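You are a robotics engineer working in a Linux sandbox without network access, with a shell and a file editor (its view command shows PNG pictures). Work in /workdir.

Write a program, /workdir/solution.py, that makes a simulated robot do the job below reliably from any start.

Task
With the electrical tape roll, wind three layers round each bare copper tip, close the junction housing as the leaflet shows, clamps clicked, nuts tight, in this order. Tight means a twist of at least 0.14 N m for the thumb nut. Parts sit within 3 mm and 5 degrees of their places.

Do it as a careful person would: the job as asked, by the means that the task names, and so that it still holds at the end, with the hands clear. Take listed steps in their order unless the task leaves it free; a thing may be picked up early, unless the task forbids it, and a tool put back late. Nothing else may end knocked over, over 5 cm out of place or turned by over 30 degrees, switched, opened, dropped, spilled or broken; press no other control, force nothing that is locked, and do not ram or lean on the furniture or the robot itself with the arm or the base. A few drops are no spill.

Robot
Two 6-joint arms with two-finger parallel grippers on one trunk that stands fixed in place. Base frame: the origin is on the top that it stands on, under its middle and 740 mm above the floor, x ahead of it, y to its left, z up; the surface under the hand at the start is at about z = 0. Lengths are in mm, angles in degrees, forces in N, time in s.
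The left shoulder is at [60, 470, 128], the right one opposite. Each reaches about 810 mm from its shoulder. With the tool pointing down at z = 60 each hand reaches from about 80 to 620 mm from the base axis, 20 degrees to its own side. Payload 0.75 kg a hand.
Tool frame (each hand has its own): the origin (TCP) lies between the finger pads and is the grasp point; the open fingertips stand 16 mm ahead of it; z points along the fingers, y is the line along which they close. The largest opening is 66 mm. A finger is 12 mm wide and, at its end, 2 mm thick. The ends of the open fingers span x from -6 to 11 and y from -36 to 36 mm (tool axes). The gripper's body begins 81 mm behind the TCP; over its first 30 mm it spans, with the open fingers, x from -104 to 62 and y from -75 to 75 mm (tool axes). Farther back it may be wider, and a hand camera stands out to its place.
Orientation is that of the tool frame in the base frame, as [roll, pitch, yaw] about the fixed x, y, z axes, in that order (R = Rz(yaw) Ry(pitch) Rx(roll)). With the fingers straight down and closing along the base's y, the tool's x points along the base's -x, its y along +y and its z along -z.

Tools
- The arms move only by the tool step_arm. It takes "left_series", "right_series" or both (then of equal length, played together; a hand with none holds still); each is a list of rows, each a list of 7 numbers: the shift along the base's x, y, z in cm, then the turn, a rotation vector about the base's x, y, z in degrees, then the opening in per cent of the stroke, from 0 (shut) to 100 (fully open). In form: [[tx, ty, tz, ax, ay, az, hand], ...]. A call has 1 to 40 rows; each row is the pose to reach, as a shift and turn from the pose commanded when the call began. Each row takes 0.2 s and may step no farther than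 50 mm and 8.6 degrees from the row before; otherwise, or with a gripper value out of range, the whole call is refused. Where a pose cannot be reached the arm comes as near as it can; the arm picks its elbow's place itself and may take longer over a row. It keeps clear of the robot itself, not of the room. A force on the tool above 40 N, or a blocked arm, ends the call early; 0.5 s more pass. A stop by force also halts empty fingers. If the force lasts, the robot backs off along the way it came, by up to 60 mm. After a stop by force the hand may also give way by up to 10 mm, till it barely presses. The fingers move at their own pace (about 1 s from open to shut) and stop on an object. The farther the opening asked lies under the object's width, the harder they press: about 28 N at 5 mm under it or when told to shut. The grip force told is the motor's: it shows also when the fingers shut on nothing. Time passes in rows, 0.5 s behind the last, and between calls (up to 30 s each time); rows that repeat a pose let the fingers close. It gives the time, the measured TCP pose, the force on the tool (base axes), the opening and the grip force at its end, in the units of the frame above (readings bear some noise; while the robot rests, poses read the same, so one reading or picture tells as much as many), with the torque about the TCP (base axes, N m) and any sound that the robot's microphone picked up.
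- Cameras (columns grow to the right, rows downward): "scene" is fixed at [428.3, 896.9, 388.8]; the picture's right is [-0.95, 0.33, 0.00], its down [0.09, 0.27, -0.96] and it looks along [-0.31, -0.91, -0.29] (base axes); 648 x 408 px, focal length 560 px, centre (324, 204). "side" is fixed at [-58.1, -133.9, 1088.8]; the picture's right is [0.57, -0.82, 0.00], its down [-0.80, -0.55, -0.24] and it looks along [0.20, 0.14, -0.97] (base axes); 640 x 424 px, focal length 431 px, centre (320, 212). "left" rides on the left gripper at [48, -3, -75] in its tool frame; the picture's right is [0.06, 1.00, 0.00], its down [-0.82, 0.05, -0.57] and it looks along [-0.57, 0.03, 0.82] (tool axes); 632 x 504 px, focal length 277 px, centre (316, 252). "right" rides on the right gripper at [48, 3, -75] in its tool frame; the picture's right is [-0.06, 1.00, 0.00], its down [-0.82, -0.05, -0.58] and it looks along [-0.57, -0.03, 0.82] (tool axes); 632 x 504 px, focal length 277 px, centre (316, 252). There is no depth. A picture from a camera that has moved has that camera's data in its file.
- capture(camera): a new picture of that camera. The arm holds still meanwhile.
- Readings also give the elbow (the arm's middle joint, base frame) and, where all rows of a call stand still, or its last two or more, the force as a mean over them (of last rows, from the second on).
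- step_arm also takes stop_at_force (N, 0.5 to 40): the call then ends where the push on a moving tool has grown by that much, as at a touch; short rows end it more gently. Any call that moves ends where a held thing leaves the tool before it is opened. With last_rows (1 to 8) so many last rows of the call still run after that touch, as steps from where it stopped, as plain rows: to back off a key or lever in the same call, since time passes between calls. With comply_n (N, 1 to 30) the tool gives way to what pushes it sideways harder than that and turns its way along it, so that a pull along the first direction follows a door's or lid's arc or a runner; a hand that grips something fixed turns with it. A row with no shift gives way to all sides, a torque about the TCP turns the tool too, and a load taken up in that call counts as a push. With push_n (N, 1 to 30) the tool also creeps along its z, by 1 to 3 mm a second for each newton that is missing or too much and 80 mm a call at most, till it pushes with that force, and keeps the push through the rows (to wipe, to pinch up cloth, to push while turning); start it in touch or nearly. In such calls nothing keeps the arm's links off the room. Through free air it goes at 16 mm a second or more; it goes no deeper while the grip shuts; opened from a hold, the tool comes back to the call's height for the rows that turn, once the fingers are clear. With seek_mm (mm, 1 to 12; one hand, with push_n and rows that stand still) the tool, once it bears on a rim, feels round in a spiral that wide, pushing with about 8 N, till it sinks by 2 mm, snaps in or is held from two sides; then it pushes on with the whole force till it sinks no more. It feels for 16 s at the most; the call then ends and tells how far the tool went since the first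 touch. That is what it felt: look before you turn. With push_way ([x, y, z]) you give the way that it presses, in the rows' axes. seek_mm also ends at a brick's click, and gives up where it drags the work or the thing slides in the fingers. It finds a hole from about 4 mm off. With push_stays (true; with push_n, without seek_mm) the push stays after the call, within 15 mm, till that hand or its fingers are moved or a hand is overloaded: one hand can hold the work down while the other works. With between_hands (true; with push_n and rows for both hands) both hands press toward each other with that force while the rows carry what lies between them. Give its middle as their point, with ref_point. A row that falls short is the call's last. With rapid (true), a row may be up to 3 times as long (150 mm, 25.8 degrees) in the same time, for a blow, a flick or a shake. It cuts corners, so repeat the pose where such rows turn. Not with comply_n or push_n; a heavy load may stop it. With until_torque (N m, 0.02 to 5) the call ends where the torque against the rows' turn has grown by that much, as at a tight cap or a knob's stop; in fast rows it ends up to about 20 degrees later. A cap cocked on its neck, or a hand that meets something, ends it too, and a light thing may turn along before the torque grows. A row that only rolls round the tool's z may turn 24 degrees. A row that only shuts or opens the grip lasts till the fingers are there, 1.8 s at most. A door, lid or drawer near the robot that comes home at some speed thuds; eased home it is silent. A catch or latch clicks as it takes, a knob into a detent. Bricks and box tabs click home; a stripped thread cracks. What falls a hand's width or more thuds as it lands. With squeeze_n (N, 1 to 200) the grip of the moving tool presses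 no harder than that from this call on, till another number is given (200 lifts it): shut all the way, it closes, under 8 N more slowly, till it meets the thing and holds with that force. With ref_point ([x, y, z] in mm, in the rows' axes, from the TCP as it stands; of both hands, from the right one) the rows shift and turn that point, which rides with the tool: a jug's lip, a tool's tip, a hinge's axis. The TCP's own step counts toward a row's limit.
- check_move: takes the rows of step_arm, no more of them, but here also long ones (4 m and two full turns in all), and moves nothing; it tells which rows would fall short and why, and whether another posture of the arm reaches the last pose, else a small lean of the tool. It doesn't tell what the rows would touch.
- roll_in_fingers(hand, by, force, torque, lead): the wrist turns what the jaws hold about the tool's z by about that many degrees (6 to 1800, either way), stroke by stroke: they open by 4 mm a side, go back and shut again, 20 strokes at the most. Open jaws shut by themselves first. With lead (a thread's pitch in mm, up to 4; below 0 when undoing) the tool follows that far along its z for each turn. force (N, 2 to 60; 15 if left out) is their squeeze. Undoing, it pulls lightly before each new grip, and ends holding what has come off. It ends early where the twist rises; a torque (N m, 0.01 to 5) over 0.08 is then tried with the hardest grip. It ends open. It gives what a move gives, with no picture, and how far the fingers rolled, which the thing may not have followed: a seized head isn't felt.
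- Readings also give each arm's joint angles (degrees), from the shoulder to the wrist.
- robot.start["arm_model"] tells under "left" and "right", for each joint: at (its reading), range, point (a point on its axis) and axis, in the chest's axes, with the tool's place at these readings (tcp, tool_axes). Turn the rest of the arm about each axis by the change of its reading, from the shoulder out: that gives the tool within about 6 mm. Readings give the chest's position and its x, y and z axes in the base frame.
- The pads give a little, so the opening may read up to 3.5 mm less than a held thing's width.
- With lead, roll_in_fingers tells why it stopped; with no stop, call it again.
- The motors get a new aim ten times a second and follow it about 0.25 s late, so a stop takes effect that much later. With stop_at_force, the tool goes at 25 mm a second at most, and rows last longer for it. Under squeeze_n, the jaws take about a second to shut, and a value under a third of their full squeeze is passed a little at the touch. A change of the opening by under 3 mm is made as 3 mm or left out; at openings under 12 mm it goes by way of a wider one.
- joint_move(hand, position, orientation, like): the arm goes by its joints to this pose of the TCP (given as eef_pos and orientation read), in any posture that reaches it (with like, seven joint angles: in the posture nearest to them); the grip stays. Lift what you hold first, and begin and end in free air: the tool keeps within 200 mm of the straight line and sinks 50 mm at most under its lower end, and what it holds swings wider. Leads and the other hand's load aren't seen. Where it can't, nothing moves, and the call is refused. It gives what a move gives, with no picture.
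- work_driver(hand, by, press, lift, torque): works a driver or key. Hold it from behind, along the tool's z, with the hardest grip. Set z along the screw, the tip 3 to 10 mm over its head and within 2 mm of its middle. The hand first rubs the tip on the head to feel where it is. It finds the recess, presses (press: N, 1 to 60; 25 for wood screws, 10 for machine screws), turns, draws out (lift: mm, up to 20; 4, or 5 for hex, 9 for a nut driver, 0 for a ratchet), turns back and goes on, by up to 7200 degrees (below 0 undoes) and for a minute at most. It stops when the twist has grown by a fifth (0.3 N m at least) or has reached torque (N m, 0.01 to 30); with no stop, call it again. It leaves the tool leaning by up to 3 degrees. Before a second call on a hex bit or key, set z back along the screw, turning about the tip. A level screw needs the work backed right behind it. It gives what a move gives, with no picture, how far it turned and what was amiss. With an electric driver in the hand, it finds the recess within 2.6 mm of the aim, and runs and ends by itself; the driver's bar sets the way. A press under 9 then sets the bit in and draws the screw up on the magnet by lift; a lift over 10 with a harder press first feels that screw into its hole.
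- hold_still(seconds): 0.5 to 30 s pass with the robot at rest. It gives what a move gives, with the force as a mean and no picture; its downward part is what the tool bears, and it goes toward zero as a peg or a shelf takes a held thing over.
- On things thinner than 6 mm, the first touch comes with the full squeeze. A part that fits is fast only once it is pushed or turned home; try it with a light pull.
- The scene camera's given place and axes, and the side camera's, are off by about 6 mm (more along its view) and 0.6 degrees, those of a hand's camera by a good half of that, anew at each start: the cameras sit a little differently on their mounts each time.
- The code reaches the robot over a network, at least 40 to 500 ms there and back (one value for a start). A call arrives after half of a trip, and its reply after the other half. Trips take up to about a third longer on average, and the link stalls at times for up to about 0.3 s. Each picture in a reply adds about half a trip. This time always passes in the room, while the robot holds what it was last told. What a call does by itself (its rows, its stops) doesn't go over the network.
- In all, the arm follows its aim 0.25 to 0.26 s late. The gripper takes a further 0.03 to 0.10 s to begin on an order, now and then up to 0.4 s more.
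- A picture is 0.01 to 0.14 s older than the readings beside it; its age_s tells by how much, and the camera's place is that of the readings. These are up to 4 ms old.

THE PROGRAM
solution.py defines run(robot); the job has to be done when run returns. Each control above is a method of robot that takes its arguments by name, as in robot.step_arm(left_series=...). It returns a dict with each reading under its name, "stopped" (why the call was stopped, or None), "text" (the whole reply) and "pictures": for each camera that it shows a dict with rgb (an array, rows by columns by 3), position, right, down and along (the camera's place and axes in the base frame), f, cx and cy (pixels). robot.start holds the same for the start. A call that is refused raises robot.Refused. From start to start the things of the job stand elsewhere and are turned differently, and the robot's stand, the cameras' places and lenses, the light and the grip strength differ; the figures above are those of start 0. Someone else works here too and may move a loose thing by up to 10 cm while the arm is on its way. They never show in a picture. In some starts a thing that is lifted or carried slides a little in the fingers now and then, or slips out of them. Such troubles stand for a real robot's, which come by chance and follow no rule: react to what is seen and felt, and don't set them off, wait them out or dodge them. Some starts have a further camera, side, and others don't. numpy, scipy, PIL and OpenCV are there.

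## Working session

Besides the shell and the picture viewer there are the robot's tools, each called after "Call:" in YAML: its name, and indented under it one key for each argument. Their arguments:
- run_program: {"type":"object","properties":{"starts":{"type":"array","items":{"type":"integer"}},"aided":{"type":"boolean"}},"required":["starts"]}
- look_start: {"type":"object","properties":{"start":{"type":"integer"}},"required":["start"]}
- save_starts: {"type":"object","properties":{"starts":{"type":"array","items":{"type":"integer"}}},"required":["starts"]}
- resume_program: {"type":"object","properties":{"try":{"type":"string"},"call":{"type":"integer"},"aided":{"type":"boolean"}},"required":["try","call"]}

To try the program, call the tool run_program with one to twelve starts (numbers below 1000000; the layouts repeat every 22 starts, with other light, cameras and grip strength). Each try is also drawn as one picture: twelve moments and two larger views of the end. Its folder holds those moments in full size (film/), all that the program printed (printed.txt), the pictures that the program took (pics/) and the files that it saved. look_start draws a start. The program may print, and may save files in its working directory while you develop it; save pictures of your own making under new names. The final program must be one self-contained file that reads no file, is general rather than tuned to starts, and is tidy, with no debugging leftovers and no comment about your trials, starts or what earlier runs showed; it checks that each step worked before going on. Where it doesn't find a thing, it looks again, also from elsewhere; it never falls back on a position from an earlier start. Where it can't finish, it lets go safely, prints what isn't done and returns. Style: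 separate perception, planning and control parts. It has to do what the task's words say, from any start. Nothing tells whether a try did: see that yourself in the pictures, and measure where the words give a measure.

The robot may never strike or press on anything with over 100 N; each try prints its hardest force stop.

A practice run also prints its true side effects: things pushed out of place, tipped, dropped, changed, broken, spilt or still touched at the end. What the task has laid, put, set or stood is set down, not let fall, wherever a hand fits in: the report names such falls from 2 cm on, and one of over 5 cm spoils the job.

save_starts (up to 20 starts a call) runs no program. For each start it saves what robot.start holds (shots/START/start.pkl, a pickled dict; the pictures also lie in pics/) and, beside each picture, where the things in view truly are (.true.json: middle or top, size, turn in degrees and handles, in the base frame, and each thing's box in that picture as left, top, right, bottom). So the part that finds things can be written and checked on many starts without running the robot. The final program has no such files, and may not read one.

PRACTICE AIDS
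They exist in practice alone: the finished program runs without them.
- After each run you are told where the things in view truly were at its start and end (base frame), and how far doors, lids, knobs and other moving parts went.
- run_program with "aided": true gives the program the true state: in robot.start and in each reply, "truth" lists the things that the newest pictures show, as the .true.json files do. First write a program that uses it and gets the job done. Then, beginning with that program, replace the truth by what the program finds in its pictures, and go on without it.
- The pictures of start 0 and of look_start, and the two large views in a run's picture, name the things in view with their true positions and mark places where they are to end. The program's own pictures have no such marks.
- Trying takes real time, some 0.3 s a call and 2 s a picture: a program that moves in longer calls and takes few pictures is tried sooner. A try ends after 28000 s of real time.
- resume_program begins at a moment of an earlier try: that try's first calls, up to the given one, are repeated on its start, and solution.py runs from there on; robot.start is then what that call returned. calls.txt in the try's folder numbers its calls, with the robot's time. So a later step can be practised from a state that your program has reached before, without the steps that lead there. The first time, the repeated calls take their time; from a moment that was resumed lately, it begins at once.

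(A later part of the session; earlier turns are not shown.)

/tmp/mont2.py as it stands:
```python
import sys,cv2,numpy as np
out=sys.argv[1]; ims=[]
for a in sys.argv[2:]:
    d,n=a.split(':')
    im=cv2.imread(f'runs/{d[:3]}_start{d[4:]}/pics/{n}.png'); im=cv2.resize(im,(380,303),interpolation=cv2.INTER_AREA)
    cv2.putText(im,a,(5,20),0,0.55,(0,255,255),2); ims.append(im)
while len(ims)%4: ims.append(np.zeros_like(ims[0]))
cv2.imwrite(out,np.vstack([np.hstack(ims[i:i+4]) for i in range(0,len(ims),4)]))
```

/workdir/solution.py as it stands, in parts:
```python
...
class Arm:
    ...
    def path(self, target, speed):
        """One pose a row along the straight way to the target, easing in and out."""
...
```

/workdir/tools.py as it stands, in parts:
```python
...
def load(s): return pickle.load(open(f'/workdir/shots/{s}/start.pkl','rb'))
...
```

Call:
run_program:
  starts: [145,146,147,148,149,150,151,152,153,154,163,185]

```text
start 145: the program ran to its end; ended at 1510 s after 848 calls; force stops 0; side effects: none; picture: runs/034_start145/film.png
truly, at the start (base frame, mm): electrical tape roll middle [160.0, -224.0, 9.0], turned 3.0 degrees; junction housing middle [180.0, 0.0, 29.0], turned -90.0 degrees; junction cover middle [230.0, 280.0, 10.0], turned -96.0 degrees; lead clamp middle [38.0, 207.0, 8.0], turned 87.0 degrees; thumb nut middle [296.0, -36.0, 8.0], turned 132.0 degrees; lead clamp middle [131.0, 259.0, 8.0], turned 87.0 degrees; thumb nut middle [72.0, -84.0, 8.0], turned -70.0 degrees; blue twisted joint middle [194.0, -45.0, 62.0], turned to 0.0 degrees (shut 0.0, open 90.0); red twisted joint middle [166.0, 45.0, 62.0], turned to 0.0 degrees (shut 0.0, open 90.0); jointed plug lead middle [310.0, 281.0, 5.0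]; dead lead plug middle [361.0, 490.0, 8.0], turned -175.0 degrees; leaflet middle [482.0, 168.0, 133.0], turned -88.0 degrees; taping card middle [474.0, -261.0, 133.0], turned -84.0 degrees
truly, at the end (base frame, mm): electrical tape roll middle [162.0, -224.0, 9.0], turned 6.0 degrees; junction housing middle [180.0, 0.0, 29.0], turned -90.0 degrees; junction cover middle [181.0, -1.0, 58.0], turned -90.0 degrees; lead clamp middle [180.0, -112.0, 22.0], turned 90.0 degrees; thumb nut middle [180.0, 64.0, 60.0], turned -26.0 degrees; lead clamp middle [180.0, 112.0, 22.0], turned 90.0 degrees; thumb nut middle [180.0, -64.0, 60.0], turned 76.0 degrees; jointed plug lead middle [310.0, 281.0, 5.0]; dead lead plug middle [361.0, 490.0, 8.0], turned -175.0 degrees; taping card middle [474.0, -261.0, 133.0], turned -84.0 degrees; leaflet middle [482.0, 168.0, 133.0], turned -88.0 degrees
truly, parts that move: blue twisted joint turns from 0 (shut) to 90 (open) degrees: 0 at the start, 0 to 90 on the way, 90 at the end; red twisted joint turns from 0 (shut) to 90 (open) degrees: 0 at the start, 0 to 90 on the way, 90 at the end
All steps are done.

start 146: the program ran to its end; ended at 1227 s after 712 calls; force stops 0; side effects: none; picture: runs/034_start146/film.png
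truly, at the start (base frame, mm): electrical tape roll middle [49.0, -289.0, 9.0], turned -30.0 degrees; junction housing middle [180.0, 0.0, 29.0], turned -90.0 degrees; junction cover middle [56.0, 210.0, 10.0], turned -173.0 degrees; lead clamp middle [278.0, -56.0, 8.0], turned -16.0 degrees; thumb nut middle [198.0, -353.0, 8.0], turned -50.0 degrees; lead clamp middle [47.0, 328.0, 8.0], turned 35.0 degrees; thumb nut middle [273.0, -298.0, 8.0], turned -119.0 degrees; dead lead plug middle [361.0, 490.0, 8.0], turned -175.0 degrees; taping card middle [503.0, -280.0, 133.0], turned -104.0 degrees; jointed plug lead middle [310.0, 281.0, 5.0]; leaflet middle [492.0, 147.0, 133.0], turned -89.0 degrees
truly, at the end (base frame, mm): electrical tape roll middle [52.0, -289.0, 9.0], turned -30.0 degrees; junction housing middle [180.0, 0.0, 29.0], turned -90.0 degrees; junction cover middle [180.0, 0.0, 58.0], turned -90.0 degrees; lead clamp middle [180.0, 112.0, 22.0], turned 90.0 degrees; thumb nut middle [180.0, -64.0, 60.0], turned 168.0 degrees; lead clamp middle [180.0, -112.0, 22.0], turned -91.0 degrees; thumb nut middle [180.0, 64.0, 60.0], turned 110.0 degrees; jointed plug lead middle [310.0, 281.0, 5.0]; dead lead plug middle [361.0, 490.0, 8.0], turned -175.0 degrees; taping card middle [503.0, -280.0, 133.0], turned -104.0 degrees; leaflet middle [492.0, 147.0, 133.0], turned -89.0 degrees
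truly, parts that move: red twisted joint turns from 0 (shut) to 90 (open) degrees: 0 at the start, 0 to 90 on the way, 90 at the end; blue twisted joint turns from 0 (shut) to 90 (open) degrees: 0 at the start, 0 to 90 on the way, 90 at the end
All steps are done.

start 147: the program ran to its end; ended at 1503 s after 822 calls; force stops 0; side effects: none; picture: runs/034_start147/film.png
truly, at the start (base frame, mm): electrical tape roll middle [60.0, -325.0, 9.0], turned -130.0 degrees; junction housing middle [180.0, -100.0, 29.0], turned -90.0 degrees; junction cover middle [105.0, 223.0, 10.0], turned -173.0 degrees; lead clamp middle [112.0, 114.0, 8.0], turned -109.0 degrees; thumb nut middle [270.0, -483.0, 8.0], turned 104.0 degrees; lead clamp middle [51.0, -110.0, 8.0], turned 146.0 degrees; thumb nut middle [191.0, -542.0, 8.0], turned 102.0 degrees; taping card middle [478.0, -354.0, 133.0], turned -88.0 degrees; dead lead plug middle [361.0, 390.0, 8.0], turned -175.0 degrees; blue twisted joint middle [194.0, -145.0, 62.0], turned to 0.0 degrees (shut 0.0, open 90.0); jointed plug lead middle [311.0, 181.0, 5.0]; red twisted joint middle [166.0, -55.0, 62.0], turned to 0.0 degrees (shut 0.0, open 90.0); leaflet middle [499.0, 29.0, 133.0], turned -95.0 degrees
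truly, at the end (base frame, mm): electrical tape roll middle [61.0, -321.0, 9.0], turned -133.0 degrees; junction housing middle [180.0, -100.0, 29.0], turned -90.0 degrees; junction cover middle [179.0, -100.0, 58.0], turned 90.0 degrees; lead clamp middle [180.0, 12.0, 22.0], turned 90.0 degrees; thumb nut middle [180.0, -36.0, 60.0], turned 15.0 degrees; lead clamp middle [180.0, -212.0, 22.0], turned -90.0 degrees; thumb nut middle [180.0, -164.0, 60.0], turned 93.0 degrees; dead lead plug middle [361.0, 390.0, 8.0], turned -175.0 degrees; taping card middle [478.0, -354.0, 133.0], turned -88.0 degrees; jointed plug lead middle [311.0, 181.0, 5.0]; blue twisted joint middle [194.0, -107.0, 24.0], turned to 90.0 degrees (shut 0.0, open 90.0); red twisted joint middle [166.0, -93.0, 24.0], turned to 90.0 degrees (shut 0.0, open 90.0)
truly, parts that move: blue twisted joint turns from 0 (shut) to 90 (open) degrees: 0 at the start, 0 to 90 on the way, 90 at the end; red twisted joint turns from 0 (shut) to 90 (open) degrees: 0 at the start, 0 to 90 on the way, 90 at the end
All steps are done.

start 148: the program ran to its end; ended at 1165 s after 648 calls; force stops 0; side effects: none; picture: runs/034_start148/film.png
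truly, at the start (base frame, mm): electrical tape roll middle [32.0, -260.0, 9.0], turned -69.0 degrees; junction housing middle [180.0, 0.0, 29.0], turned -90.0 degrees; junction cover middle [269.0, 313.0, 10.0], turned -88.0 degrees; lead clamp middle [72.0, 161.0, 8.0], turned 112.0 degrees; thumb nut middle [283.0, -308.0, 8.0], turned 55.0 degrees; lead clamp middle [18.0, 265.0, 8.0], turned -7.0 degrees; thumb nut middle [173.0, -268.0, 8.0], turned 116.0 degrees; blue twisted joint middle [194.0, -45.0, 62.0], turned to 0.0 degrees (shut 0.0, open 90.0); leaflet middle [522.0, 98.0, 133.0], turned -87.0 degrees; red twisted joint middle [166.0, 45.0, 62.0], turned to 0.0 degrees (shut 0.0, open 90.0); taping card middle [485.0, -291.0, 133.0], turned -82.0 degrees; jointed plug lead middle [311.0, 281.0, 5.0]; dead lead plug middle [361.0, 490.0, 8.0], turned -175.0 degrees
truly, at the end (base frame, mm): electrical tape roll middle [35.0, -258.0, 9.0], turned -69.0 degrees; junction housing middle [180.0, 0.0, 29.0], turned -90.0 degrees; junction cover middle [180.0, 0.0, 58.0], turned -90.0 degrees; lead clamp middle [180.0, -112.0, 22.0], turned 91.0 degrees; thumb nut middle [180.0, -64.0, 60.0], turned -81.0 degrees; lead clamp middle [180.0, 112.0, 22.0], turned -90.0 degrees; thumb nut middle [180.0, 64.0, 60.0], turned -20.0 degrees; jointed plug lead middle [311.0, 281.0, 5.0]; dead lead plug middle [361.0, 490.0, 8.0], turned -175.0 degrees; taping card middle [485.0, -291.0, 133.0], turned -82.0 degrees
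truly, parts that move: blue twisted joint turns from 0 (shut) to 90 (open) degrees: 0 at the start, 0 to 90 on the way, 90 at the end; red twisted joint turns from 0 (shut) to 90 (open) degrees: 0 at the start, 0 to 90 on the way, 90 at the end
All steps are done.

start 149: the program ran to its end; ended at 1379 s after 760 calls; force stops 0; side effects: none; picture: runs/034_start149/film.png
truly, at the start (base frame, mm): electrical tape roll middle [23.0, -237.0, 9.0], turned -134.0 degrees; junction housing middle [180.0, 0.0, 29.0], turned -90.0 degrees; junction cover middle [185.0, 294.0, 10.0], turned -109.0 degrees; lead clamp middle [26.0, 146.0, 8.0], turned -40.0 degrees; thumb nut middle [74.0, 92.0, 8.0], turned -26.0 degrees; lead clamp middle [62.0, 221.0, 8.0], turned -16.0 degrees; thumb nut middle [173.0, -329.0, 8.0], turned 40.0 degrees; blue twisted joint middle [194.0, -45.0, 62.0], turned to 0.0 degrees (shut 0.0, open 90.0); taping card middle [495.0, -253.0, 133.0], turned -94.0 degrees; red twisted joint middle [166.0, 45.0, 62.0], turned to 0.0 degrees (shut 0.0, open 90.0); jointed plug lead middle [311.0, 281.0, 5.0]; leaflet middle [525.0, 123.0, 133.0], turned -87.0 degrees; dead lead plug middle [361.0, 490.0, 8.0], turned -175.0 degrees
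truly, at the end (base frame, mm): electrical tape roll middle [25.0, -237.0, 9.0], turned -134.0 degrees; junction housing middle [180.0, 0.0, 29.0], turned -90.0 degrees; junction cover middle [181.0, 0.0, 58.0], turned -90.0 degrees; lead clamp middle [180.0, 112.0, 22.0], turned -90.0 degrees; thumb nut middle [180.0, -64.0, 60.0], turned 23.0 degrees; lead clamp middle [180.0, -112.0, 22.0], turned 90.0 degrees; thumb nut middle [180.0, 64.0, 60.0], turned -110.0 degrees; jointed plug lead middle [311.0, 281.0, 5.0]; dead lead plug middle [361.0, 490.0, 8.0], turned -175.0 degrees; taping card middle [495.0, -253.0, 133.0], turned -94.0 degrees; blue twisted joint middle [194.0, -7.0, 24.0], turned to 90.0 degrees (shut 0.0, open 90.0)
truly, parts that move: blue twisted joint turns from 0 (shut) to 90 (open) degrees: 0 at the start, 0 to 90 on the way, 90 at the end; red twisted joint turns from 0 (shut) to 90 (open) degrees: 0 at the start, 0 to 90 on the way, 90 at the end
All steps are done.

start 150: the program ran to its end; ended at 1319 s after 657 calls; force stops 0; side effects: none; picture: runs/034_start150/film.png
truly, at the start (base frame, mm): electrical tape roll middle [175.0, -287.0, 9.0], turned 8.0 degrees; junction housing middle [180.0, 0.0, 29.0], turned -90.0 degrees; junction cover middle [163.0, 294.0, 10.0], turned -25.0 degrees; lead clamp middle [92.0, 99.0, 8.0], turned 72.0 degrees; thumb nut middle [30.0, -202.0, 8.0], turned -63.0 degrees; lead clamp middle [84.0, 180.0, 8.0], turned -13.0 degrees; thumb nut middle [325.0, -64.0, 8.0], turned -32.0 degrees; blue twisted joint middle [194.0, -45.0, 62.0], turned to 0.0 degrees (shut 0.0, open 90.0); jointed plug lead middle [310.0, 281.0, 5.0]; taping card middle [482.0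, -266.0, 133.0], turned -79.0 degrees; red twisted joint middle [166.0, 45.0, 62.0], turned to 0.0 degrees (shut 0.0, open 90.0); leaflet middle [529.0, 142.0, 133.0], turned -89.0 degrees; dead lead plug middle [361.0, 490.0, 8.0], turned -175.0 degrees
truly, at the end (base frame, mm): electrical tape roll middle [176.0, -286.0, 9.0], turned 7.0 degrees; junction housing middle [180.0, 0.0, 29.0], turned -90.0 degrees; junction cover middle [180.0, -1.0, 58.0], turned -90.0 degrees; lead clamp middle [180.0, -112.0, 22.0], turned 91.0 degrees; thumb nut middle [180.0, -64.0, 60.0], turned 98.0 degrees; lead clamp middle [180.0, 112.0, 22.0], turned -89.0 degrees; thumb nut middle [180.0, 64.0, 60.0], turned -161.0 degrees; jointed plug lead middle [310.0, 281.0, 5.0]; dead lead plug middle [361.0, 490.0, 8.0], turned -175.0 degrees; taping card middle [482.0, -266.0, 133.0], turned -79.0 degrees; leaflet middle [529.0, 142.0, 133.0], turned -89.0 degrees
truly, parts that move: blue twisted joint turns from 0 (shut) to 90 (open) degrees: 0 at the start, 0 to 90 on the way, 90 at the end; red twisted joint turns from 0 (shut) to 90 (open) degrees: 0 at the start, 0 to 90 on the way, 90 at the end
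All steps are done.

start 151: the program ran to its end; ended at 1197 s after 686 calls; force stops 0; side effects: none; picture: runs/034_start151/film.png
truly, at the start (base frame, mm): electrical tape roll middle [16.0, -184.0, 9.0], turned -169.0 degrees; junction housing middle [180.0, 0.0, 29.0], turned -90.0 degrees; junction cover middle [206.0, 334.0, 10.0], turned -95.0 degrees; lead clamp middle [121.0, 219.0, 8.0], turned -20.0 degrees; thumb nut middle [135.0, -302.0, 8.0], turned 17.0 degrees; lead clamp middle [14.0, 193.0, 8.0], turned 162.0 degrees; thumb nut middle [195.0, -272.0, 8.0], turned 9.0 degrees; leaflet middle [525.0, 143.0, 133.0], turned -88.0 degrees; red twisted joint middle [166.0, 45.0, 62.0], turned to 0.0 degrees (shut 0.0, open 90.0); blue twisted joint middle [194.0, -45.0, 62.0], turned to 0.0 degrees (shut 0.0, open 90.0); taping card middle [471.0, -247.0, 133.0], turned -91.0 degrees; jointed plug lead middle [311.0, 281.0, 5.0]; dead lead plug middle [361.0, 490.0, 8.0], turned -175.0 degrees
truly, at the end (base frame, mm): electrical tape roll middle [18.0, -183.0, 9.0], turned -167.0 degrees; junction housing middle [180.0, 0.0, 29.0], turned -90.0 degrees; junction cover middle [180.0, -1.0, 58.0], turned -90.0 degrees; lead clamp middle [180.0, -112.0, 22.0], turned 90.0 degrees; thumb nut middle [180.0, -64.0, 60.0], turned -171.0 degrees; lead clamp middle [180.0, 112.0, 22.0], turned -90.0 degrees; thumb nut middle [180.0, 64.0, 60.0], turned -160.0 degrees; jointed plug lead middle [311.0, 281.0, 5.0]; dead lead plug middle [361.0, 490.0, 8.0], turned -175.0 degrees; taping card middle [471.0, -247.0, 133.0], turned -91.0 degrees; leaflet middle [525.0, 143.0, 133.0], turned -88.0 degrees
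truly, parts that move: red twisted joint turns from 0 (shut) to 90 (open) degrees: 0 at the start, 0 to 90 on the way, 90 at the end; blue twisted joint turns from 0 (shut) to 90 (open) degrees: 0 at the start, 0 to 90 on the way, 90 at the end
All steps are done.

start 152: the program ran to its end; ended at 1269 s after 711 calls; force stops 0; side effects: none; picture: runs/034_start152/film.png
truly, at the start (base frame, mm): electrical tape roll middle [-1.0, -143.0, 9.0], turned 63.0 degrees; junction housing middle [180.0, -100.0, 29.0], turned -90.0 degrees; junction cover middle [229.0, 212.0, 10.0], turned -106.0 degrees; lead clamp middle [41.0, 169.0, 8.0], turned 70.0 degrees; thumb nut middle [243.0, -418.0, 8.0], turned -55.0 degrees; lead clamp middle [97.0, 257.0, 8.0], turned -70.0 degrees; thumb nut middle [157.0, -375.0, 8.0], turned -36.0 degrees; dead lead plug middle [361.0, 390.0, 8.0], turned -175.0 degrees; taping card middle [499.0, -315.0, 133.0], turned -95.0 degrees; blue twisted joint middle [194.0, -145.0, 62.0], turned to 0.0 degrees (shut 0.0, open 90.0); jointed plug lead middle [311.0, 181.0, 5.0]; red twisted joint middle [166.0, -55.0, 62.0], turned to 0.0 degrees (shut 0.0, open 90.0); leaflet middle [498.0, 69.0, 133.0], turned -84.0 degrees
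truly, at the end (base frame, mm): electrical tape roll middle [1.0, -144.0, 9.0], turned 67.0 degrees; junction housing middle [180.0, -100.0, 29.0], turned -90.0 degrees; junction cover middle [181.0, -100.0, 58.0], turned -90.0 degrees; lead clamp middle [180.0, -212.0, 22.0], turned 90.0 degrees; thumb nut middle [180.0, -36.0, 60.0], turned -163.0 degrees; lead clamp middle [180.0, 12.0, 22.0], turned 90.0 degrees; thumb nut middle [180.0, -164.0, 60.0], turned -175.0 degrees; dead lead plug middle [361.0, 390.0, 8.0], turned -175.0 degrees; jointed plug lead middle [311.0, 181.0, 5.0]; taping card middle [499.0, -315.0, 133.0], turned -95.0 degrees; blue twisted joint middle [194.0, -107.0, 24.0], turned to 90.0 degrees (shut 0.0, open 90.0); red twisted joint middle [166.0, -93.0, 24.0], turned to 90.0 degrees (shut 0.0, open 90.0)
truly, parts that move: blue twisted joint turns from 0 (shut) to 90 (open) degrees: 0 at the start, 0 to 90 on the way, 90 at the end; red twisted joint turns from 0 (shut) to 90 (open) degrees: 0 at the start, 0 to 90 on the way, 90 at the end
All steps are done.

start 153: the program ran to its end; ended at 1217 s after 694 calls; force stops 0; side effects: none; picture: runs/034_start153/film.png
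truly, at the start (base frame, mm): electrical tape roll middle [15.0, -293.0, 9.0], turned -116.0 degrees; junction housing middle [180.0, 0.0, 29.0], turned -90.0 degrees; junction cover middle [169.0, 303.0, 10.0], turned -165.0 degrees; lead clamp middle [319.0, 3.0, 8.0], turned 0.0 degrees; thumb nut middle [266.0, -256.0, 8.0], turned -130.0 degrees; lead clamp middle [73.0, 86.0, 8.0], turned -47.0 degrees; thumb nut middle [64.0, -204.0, 8.0], turned 13.0 degrees; taping card middle [496.0, -217.0, 133.0], turned -74.0 degrees; blue twisted joint middle [194.0, -45.0, 62.0], turned to 0.0 degrees (shut 0.0, open 90.0); red twisted joint middle [166.0, 45.0, 62.0], turned to 0.0 degrees (shut 0.0, open 90.0); leaflet middle [522.0, 207.0, 133.0], turned -86.0 degrees; jointed plug lead middle [310.0, 281.0, 5.0]
truly, at the end (base frame, mm): electrical tape roll middle [15.0, -295.0, 9.0], turned -116.0 degrees; junction housing middle [180.0, 0.0, 29.0], turned -90.0 degrees; junction cover middle [180.0, 1.0, 58.0], turned 90.0 degrees; lead clamp middle [180.0, 112.0, 22.0], turned -89.0 degrees; thumb nut middle [180.0, -64.0, 60.0], turned 105.0 degrees; lead clamp middle [180.0, -112.0, 22.0], turned -90.0 degrees; thumb nut middle [180.0, 64.0, 60.0], turned -163.0 degrees; jointed plug lead middle [310.0, 281.0, 5.0]; dead lead plug middle [361.0, 490.0, 8.0], turned -175.0 degrees; taping card middle [496.0, -217.0, 133.0], turned -74.0 degrees; leaflet middle [522.0, 207.0, 133.0], turned -86.0 degrees
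truly, parts that move: blue twisted joint turns from 0 (shut) to 90 (open) degrees: 0 at the start, 0 to 90 on the way, 90 at the end; red twisted joint turns from 0 (shut) to 90 (open) degrees: 0 at the start, 0 to 90 on the way, 90 at the end
All steps are done.

start 154: the program ran to its end; ended at 1351 s after 708 calls; force stops 0; side effects: none; picture: runs/034_start154/film.png
truly, at the start (base frame, mm): electrical tape roll middle [120.0, -220.0, 9.0], turned 107.0 degrees; junction housing middle [180.0, 0.0, 29.0], turned -90.0 degrees; junction cover middle [213.0, 310.0, 10.0], turned -105.0 degrees; lead clamp middle [79.0, 167.0, 8.0], turned 93.0 degrees; thumb nut middle [306.0, 19.0, 8.0], turned -46.0 degrees; lead clamp middle [93.0, 289.0, 8.0], turned 99.0 degrees; thumb nut middle [56.0, -273.0, 8.0], turned -149.0 degrees; blue twisted joint middle [194.0, -45.0, 62.0], turned to 0.0 degrees (shut 0.0, open 90.0); red twisted joint middle [166.0, 45.0, 62.0], turned to 0.0 degrees (shut 0.0, open 90.0); jointed plug lead middle [310.0, 281.0, 5.0]; leaflet middle [497.0, 123.0, 133.0], turned -90.0 degrees; dead lead plug middle [361.0, 490.0, 8.0], turned -175.0 degrees; taping card middle [526.0, -235.0, 133.0], turned -88.0 degrees
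truly, at the end (base frame, mm): electrical tape roll middle [120.0, -220.0, 9.0], turned 107.0 degrees; junction housing middle [180.0, 0.0, 29.0], turned -90.0 degrees; junction cover middle [179.0, -1.0, 58.0], turned -90.0 degrees; lead clamp middle [180.0, 112.0, 22.0], turned -90.0 degrees; thumb nut middle [180.0, 64.0, 60.0], turned 138.0 degrees; lead clamp middle [180.0, -112.0, 22.0], turned -90.0 degrees; thumb nut middle [180.0, -64.0, 60.0], turned 95.0 degrees; jointed plug lead middle [310.0, 281.0, 5.0]; dead lead plug middle [361.0, 490.0, 8.0], turned -175.0 degrees; taping card middle [526.0, -235.0, 133.0], turned -88.0 degrees; leaflet middle [497.0, 123.0, 133.0], turned -90.0 degrees; red twisted joint middle [166.0, 7.0, 24.0], turned to 90.0 degrees (shut 0.0, open 90.0)
truly, parts that move: blue twisted joint turns from 0 (shut) to 90 (open) degrees: 0 at the start, 0 to 90 on the way, 90 at the end; red twisted joint turns from 0 (shut) to 90 (open) degrees: 0 at the start, 0 to 90 on the way, 90 at the end
All steps are done.

start 163: the program ran to its end; ended at 1661 s after 926 calls; force stops 0; side effects: none; picture: runs/034_start163/film.png
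truly, at the start (base frame, mm): electrical tape roll middle [39.0, -326.0, 9.0], turned -61.0 degrees; junction housing middle [180.0, 0.0, 29.0], turned -90.0 degrees; junction cover middle [238.0, 447.0, 10.0], turned -55.0 degrees; lead clamp middle [88.0, 230.0, 8.0], turned -123.0 degrees; thumb nut middle [43.0, -105.0, 8.0], turned 116.0 degrees; lead clamp middle [20.0, 280.0, 8.0], turned -42.0 degrees; thumb nut middle [92.0, -173.0, 8.0], turned 148.0 degrees; blue twisted joint middle [194.0, -45.0, 62.0], turned to 0.0 degrees (shut 0.0, open 90.0); red twisted joint middle [166.0, 45.0, 62.0], turned to 0.0 degrees (shut 0.0, open 90.0); leaflet middle [496.0, 99.0, 133.0], turned -88.0 degrees; jointed plug lead middle [310.0, 281.0, 5.0]; dead lead plug middle [361.0, 490.0, 8.0], turned -175.0 degrees; taping card middle [492.0, -294.0, 133.0], turned -81.0 degrees
truly, at the end (base frame, mm): electrical tape roll middle [39.0, -328.0, 9.0], turned -54.0 degrees; junction housing middle [180.0, 0.0, 29.0], turned -90.0 degrees; junction cover middle [181.0, -1.0, 58.0], turned 90.0 degrees; lead clamp middle [180.0, 112.0, 22.0], turned 89.0 degrees; thumb nut middle [180.0, -64.0, 60.0], turned 53.0 degrees; lead clamp middle [180.0, -112.0, 22.0], turned 91.0 degrees; thumb nut middle [180.0, 64.0, 60.0], turned 20.0 degrees; jointed plug lead middle [310.0, 281.0, 5.0]; dead lead plug middle [361.0, 490.0, 8.0], turned -175.0 degrees; taping card middle [492.0, -294.0, 133.0], turned -81.0 degrees; leaflet middle [496.0, 99.0, 133.0], turned -88.0 degrees
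truly, parts that move: blue twisted joint turns from 0 (shut) to 90 (open) degrees: 0 at the start, 0 to 90 on the way, 90 at the end; red twisted joint turns from 0 (shut) to 90 (open) degrees: 0 at the start, 0 to 90 on the way, 90 at the end
All steps are done.

start 185: the program ran to its end; ended at 1405 s after 725 calls; force stops 0; side effects: none; picture: runs/034_start185/film.png
truly, at the start (base frame, mm): electrical tape roll middle [39.0, -326.0, 9.0], turned -61.0 degrees; junction housing middle [180.0, 0.0, 29.0], turned -90.0 degrees; junction cover middle [238.0, 447.0, 10.0], turned -55.0 degrees; lead clamp middle [88.0, 230.0, 8.0], turned -123.0 degrees; thumb nut middle [43.0, -105.0, 8.0], turned 116.0 degrees; lead clamp middle [20.0, 280.0, 8.0], turned -42.0 degrees; thumb nut middle [92.0, -173.0, 8.0], turned 148.0 degrees; taping card middle [492.0, -294.0, 133.0], turned -81.0 degrees; jointed plug lead middle [311.0, 281.0, 5.0]; dead lead plug middle [361.0, 490.0, 8.0], turned -175.0 degrees; red twisted joint middle [166.0, 45.0, 62.0], turned to 0.0 degrees (shut 0.0, open 90.0); leaflet middle [497.0, 98.0, 133.0], turned -88.0 degrees
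truly, at the end (base frame, mm): electrical tape roll middle [39.0, -327.0, 9.0], turned -54.0 degrees; junction housing middle [180.0, 0.0, 29.0], turned -90.0 degrees; junction cover middle [181.0, 0.0, 58.0], turned 90.0 degrees; lead clamp middle [180.0, -112.0, 22.0], turned -90.0 degrees; thumb nut middle [180.0, -64.0, 60.0], turned 53.0 degrees; lead clamp middle [180.0, 112.0, 22.0], turned -90.0 degrees; thumb nut middle [180.0, 64.0, 60.0], turned 0.0 degrees; jointed plug lead middle [311.0, 281.0, 5.0]; dead lead plug middle [361.0, 490.0, 8.0], turned -175.0 degrees; taping card middle [492.0, -294.0, 133.0], turned -81.0 degrees; leaflet middle [497.0, 98.0, 133.0], turned -88.0 degrees
truly, parts that move: red twisted joint turns from 0 (shut) to 90 (open) degrees: 0 at the start, 0 to 90 on the way, 90 at the end; blue twisted joint turns from 0 (shut) to 90 (open) degrees: 0 at the start, 0 to 90 on the way, 90 at the end
All steps are done.
```

```bash
cd /workdir && cat > /tmp/tp2.py <<'E'
import glob,json,os,numpy as np,cv2
def cam(f):
    j=json.load(open(f)); j=j.get('camera',j) if isinstance(j.get('camera'),dict) else j
    return np.array(j['position'])
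ref=cam('runs/033_start133/pics/375_right.json')
tiles=[]
for s in [*range(145,155),163,185]:
    d=f'runs/034_start{s}'; y=-100 if s in (147,152) else 0
    fs=[f for f in glob.glob(d+'/pics/*_right.json') if 300<int(os.path.basename(f).split('_')[0])<560]
    f=min(fs,key=lambda f:np.linalg.norm(cam(f)-ref-(0,y,0)))
    im=cv2.imread(f[:-5]+'.png')[0:260,90:510]
    im=np.clip(255*(im/255.)**0.75,0,255).astype(np.uint8)
    cv2.putText(im,f'{s} {os.path.basename(f)[:-5]}',(5,20),0,0.55,(0,255,255),2); tiles.append(im)
cv2.imwrite('/tmp/tp2.png',np.vstack([np.hstack(tiles[i:i+3]) for i in range(0,12,3)]))
E
python /tmp/tp2.py; cmp solution.py runs/034_start145/solution.py && echo "final build is the one that ran"; grep -c "" solution.py; grep -n -i "truth\|debug\|trial\|open(\|pickle\|imwrite" solution.py; grep -n "print(" solution.py
```

```text
final build is the one that ran
2294
2052:                print(f"Trouble with {name}: {trouble}")
2294:    print("Not done: " + ", ".join(not_done) if not_done else "All steps are done.")
```

View /tmp/tp2.png

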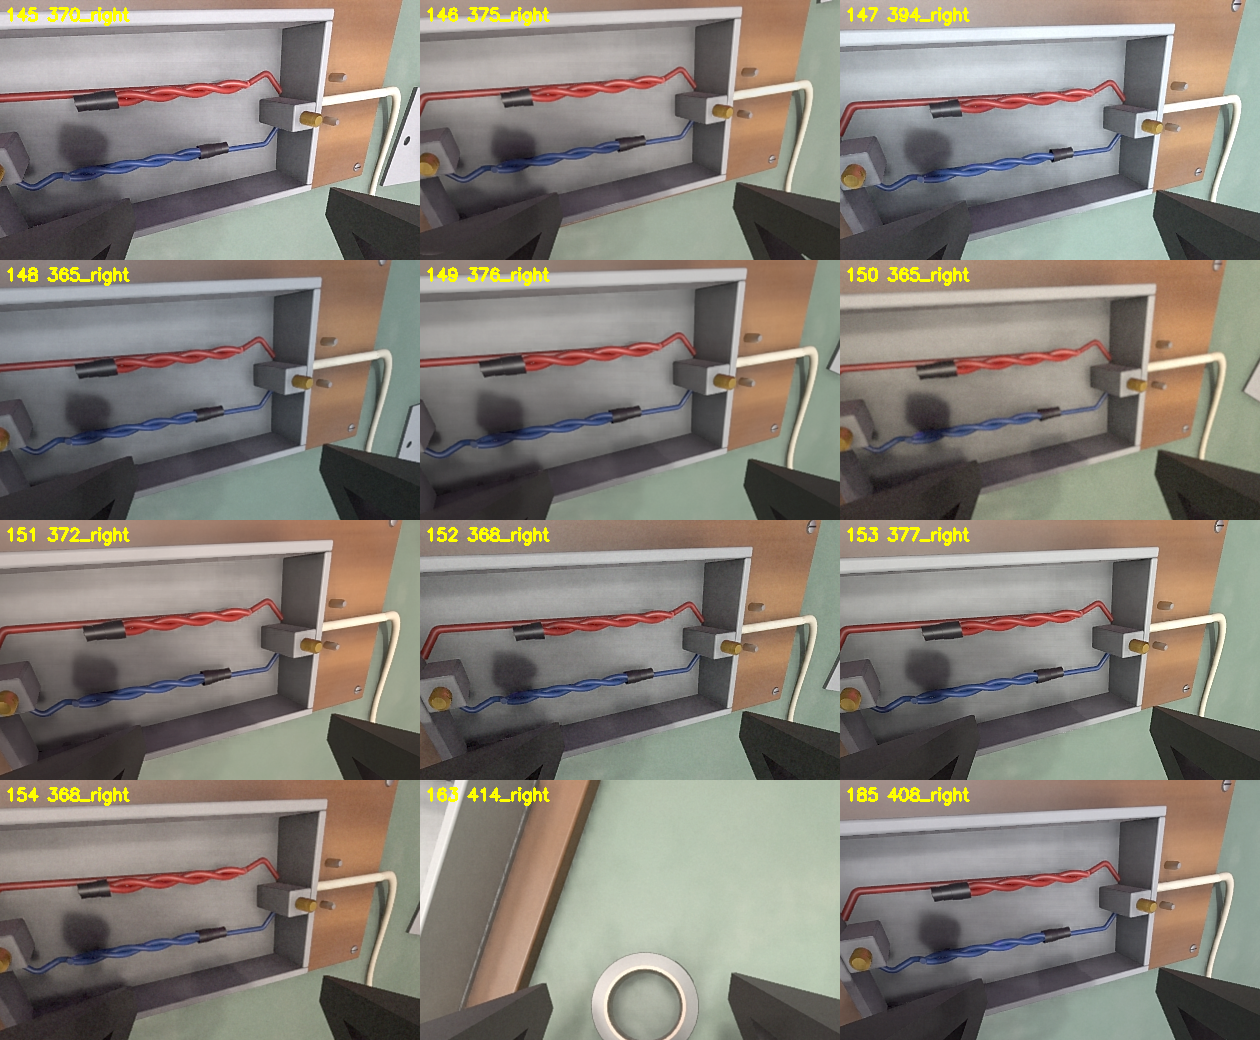

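View /workdir/runs/034_start163/film.png

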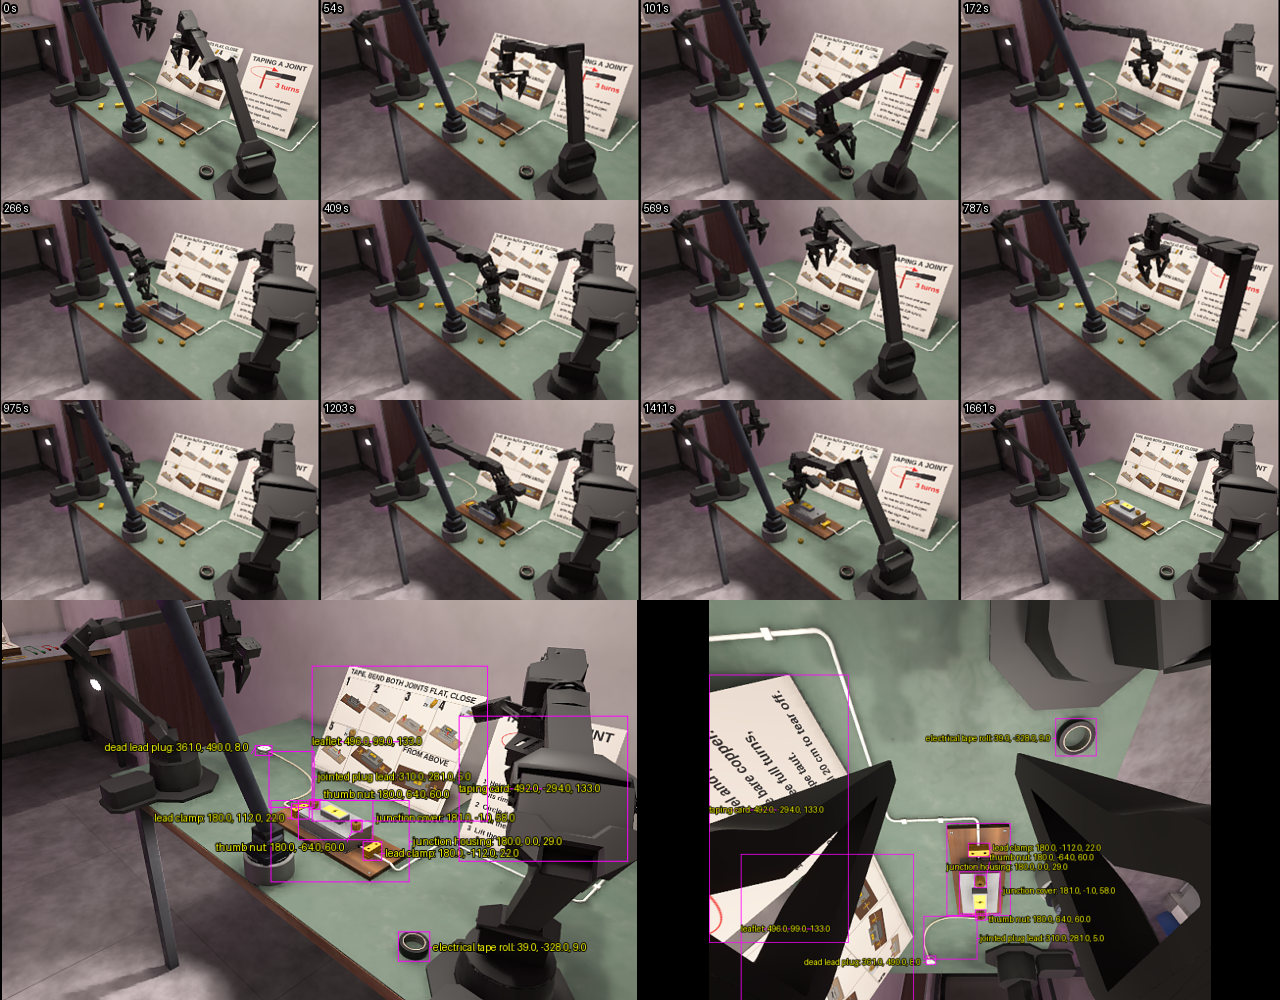

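```bash
cd /workdir && ls runs/034_start163/pics/*.png | sed 's/.*\///;s/.png//' | sort -n | awk -F_ '$1>350 && $1<640' | tr '\n' ' '; echo; cat runs/034_start163/pics/414_right.json | head -c 900; echo; cat dev/rolltest.py; cat dev/lib.py
```

```text
351_left 358_left 371_right 374_right 375_right 378_right 379_right 384_left 386_left 389_left 391_left 393_left 395_left 400_right 402_right 404_right 406_right 408_right 410_right 414_right 417_right 418_right 423_left 425_left 427_left 429_left 432_left 434_left 439_right 441_right 443_right 445_right 447_right 449_right 453_right 455_right 460_left 462_left 464_left 466_left 468_left 470_left 476_right 478_right 480_right 482_right 484_right 486_right 489_right 490_right 496_left 498_left 500_left 502_left 504_left 506_left 511_right 513_right 515_right 517_right 519_right 521_right 525_right 526_right 531_left 533_left 535_left 537_left 539_left 541_left 546_right 548_right 550_right 552_right 555_right 557_right 560_right 563_right 569_right 573_right 590_left 593_left 598_left 603_right 606_right 611_right 616_left 618_left 624_left 626_left 637_left 
{"position": [304.6, -4.1, 149.1], "right": [0.9131, 0.4072, -0.0225], "down": [0.4078, -0.9106, 0.0673], "along": [0.0069, -0.0707, -0.9975], "f": 277.2, "cx": 316.0, "cy": 252.0, "age_s": 0.113}
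exec(open('dev/lib.py').read())
old={}
for f in sorted(glob.glob('/tmp/src_030/[01]*.py')): exec(open(f).read(),old)
for run in sys.argv[1:]:
    out=[];false=0;tr=[]
    for v in some(run,tags=('sweep','track','after','sight_housing')):
        if v.d['held'] or (v.tag=='sight_housing' and '029' not in run): continue
        T=[t for t in (v.d['truth'] or []) if 'roll' in t['name']]
        c=np.array(T[0]['centre']) if T else np.array([9e3,0,0])
        sc=Scene(Pose(*v.d['H']) if np.any(v.d['H'][0]) else lying(900,0))
        S=[sight_part(v,k,g) for G in roll_guesses(v,sc.level_at) for k,g in G if np.linalg.norm(g.p-v.camera.p)<520]
        good=[s for s in S if np.linalg.norm(s.pose.p-c)<30]
        false+=sum(s.score>.4 for s in S)-sum(s.score>.4 for s in good)
        d=np.linalg.norm(c-v.camera.p)
        if T and d<500 and v.shows(v.project(circle(c,24,12).points)[None]).all() and len(out)<12: out.append('%d%s:%s'%(d,'B'*int(c[2]>15),'%.2f'%good[0].score if good else '-'))
        if v.tag=='track' and v.d['parts'] and v.d['parts'][0][0]=='tape roll':
            g=Pose(*v.d['parts'][0][3]);a=sight_part(v,ROLL,g);b=old['sight_part'](v,old['ROLL'],g)
            tr.append('%.2f/%.2f %s'%(a.score,b.score,(a.pose.p-b.pose.p).round(1)))
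    print(run,'false',false,*out,'|',*tr,flush=True)
import sys,glob,types; sys.path.insert(0,'/workdir')
from tools import *
import numpy as np
np.set_printoptions(suppress=True,linewidth=170,precision=2)
for f in sorted(glob.glob('/workdir/src/[0-8]*.py')): exec(compile(open(f).read(),f,'exec'))
def rpose(rd,h): return Pose(rd[h+'_eef_pos'],Rotation.from_euler('xyz',rd[h+'_orientation'],degrees=True).as_matrix())
def campose(p):
    u,_,v=np.linalg.svd(np.column_stack([p['right'],p['down'],p['along']]));return Pose(p['position'],u@v)
def draw(view,pose,edges,z=1,col=(0,255,255),im=None,box=None):
    im=cv2.resize(view.rgb,None,fx=z,fy=z,interpolation=cv2.INTER_CUBIC) if im is None else im
    at=pose(edges.points if hasattr(edges,'points') else edges)
    for u in view.pixels(at)[at[:,2]>5]:
        if np.abs(u).max()<3000: cv2.circle(im,(int(((u[0]+.5)*z-.5)*16),int(((u[1]+.5)*z-.5)*16)),12,col,-1,cv2.LINE_AA,4)
    return im
def views(run):
    o=[]
    D=pickle.load(open(glob.glob(f'/workdir/runs/{run}*/log.pkl')[0],'rb'))
    T={h:np.median([table_colour(d) for d in D if d['hand']==h][:30] or [np.ones(3)],axis=0) for h in('left','right')}
    for d in D:
        v=View(d,d.get('table',T[d['hand']]),Pose(*d['tool']),Pose(*d['mount']),d['gap'],d['q']);v.hide_fingers();v.tag=d['tag'];v.hand=d['hand'];v.q=d['q'];v.d=d;o.append(v)
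    return o
def some(run,idx=None,tags=None):
    D=[d for f in sorted(glob.glob(glob.glob(f'/workdir/runs/{run}*')[0]+'/log*.pkl')) for d in pickle.load(open(f,'rb'))]
    def dec(d):
        if isinstance(d['rgb'],bytes): d['rgb']=cv2.imdecode(np.frombuffer(d['rgb'],np.uint8),1)
        return d
    if 'table' not in D[0]: T={h:np.median([table_colour(d) for d in D if d['hand']==h][:30] or [np.ones(3)],axis=0) for h in('left','right')}
    for i,d in enumerate(D):
        if (idx is None or i in idx) and (tags is None or d['tag'] in tags):
            d=dec(dict(d));v=View(d,d['table'] if 'table' in d else T[d['hand']],Pose(*d['tool']),Pose(*d['mount']),d['gap'],d['q']);v.hide_fingers();v.d=d;v.i=i;v.tag=d['tag'];v.hand=d['hand'];yield v
```

```bash
cd /workdir && python /tmp/mont2.py /tmp/g163.png 034_163:{371,374,378,414,417,453,455,489,525,560,563,611}_right; cat dev/head.py | sed -n 1,32p
```

```text
Arm.force=property(lambda self: np.array(self.reply[self.name+'_ft_force']))


# ---- development harness
import pickle, time, traceback, sys, resource
np.set_printoptions(suppress=True, linewidth=170, precision=1)
TRUTH=[None];LOG=[];TRACE=[];B=[None];CALLS=[];JOB=[None];AIDED=[False]
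def note(*a): TRACE.append(' '.join(str(x) for x in a))
def caller(skip=('look','play','play2','send','follow','go','move','sight_housing','wrapped','route','<genexpr>')):
    f=sys._getframe(2);o=[]
    while f and len(o)<2:
        if f.f_code.co_name not in skip: o.append(f.f_code.co_name)
        f=f.f_back
    return '<'.join(o)
_look=Arm.look
def look(self,tag=''):
    v=_look(self);H=B[0].scene.housing if B[0] and B[0].scene else Pose()
    v.entry=dict(hand=self.name,tag=tag or sys._getframe(1).f_code.co_name,by=caller(),rgb=cv2.imencode('.png',v.rgb)[1].tobytes(),f=v.f,cx=v.centre[0]+.5,cy=v.centre[1]+.5,tool=(v.tool.p,v.tool.R),mount=(v.mount.p,v.mount.R),table=np.median(self.table_colours,axis=0),gap=v.gap,q=self.q.copy(),parts=[],housing=None,H=(H.p,H.R))
    v.entry['truth']=TRUTH[0];v.entry['held']=self.held and (self.held.part.kind.name,(self.held.as_taken.p,self.held.as_taken.R))
    LOG.append(v.entry);note('#%d'%(len(LOG)-1),self.name[0],v.entry['by'],self.pose.p,'t',self.reply['clock']);return v
Arm.look=look
_update=Arm.update
def update(self,v):
    v=_update(self,v)
    if hasattr(v,'entry'): v.entry.update(tool=(v.tool.p,v.tool.R),mount=(v.mount.p,v.mount.R))
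    return v
Arm.update=update
_take=Arm.take_readings
def take(self,reply):
    _take(self,reply)
    known=('head pan','clock','left_','right_','left joints','right joints','chest','stops so far')
```

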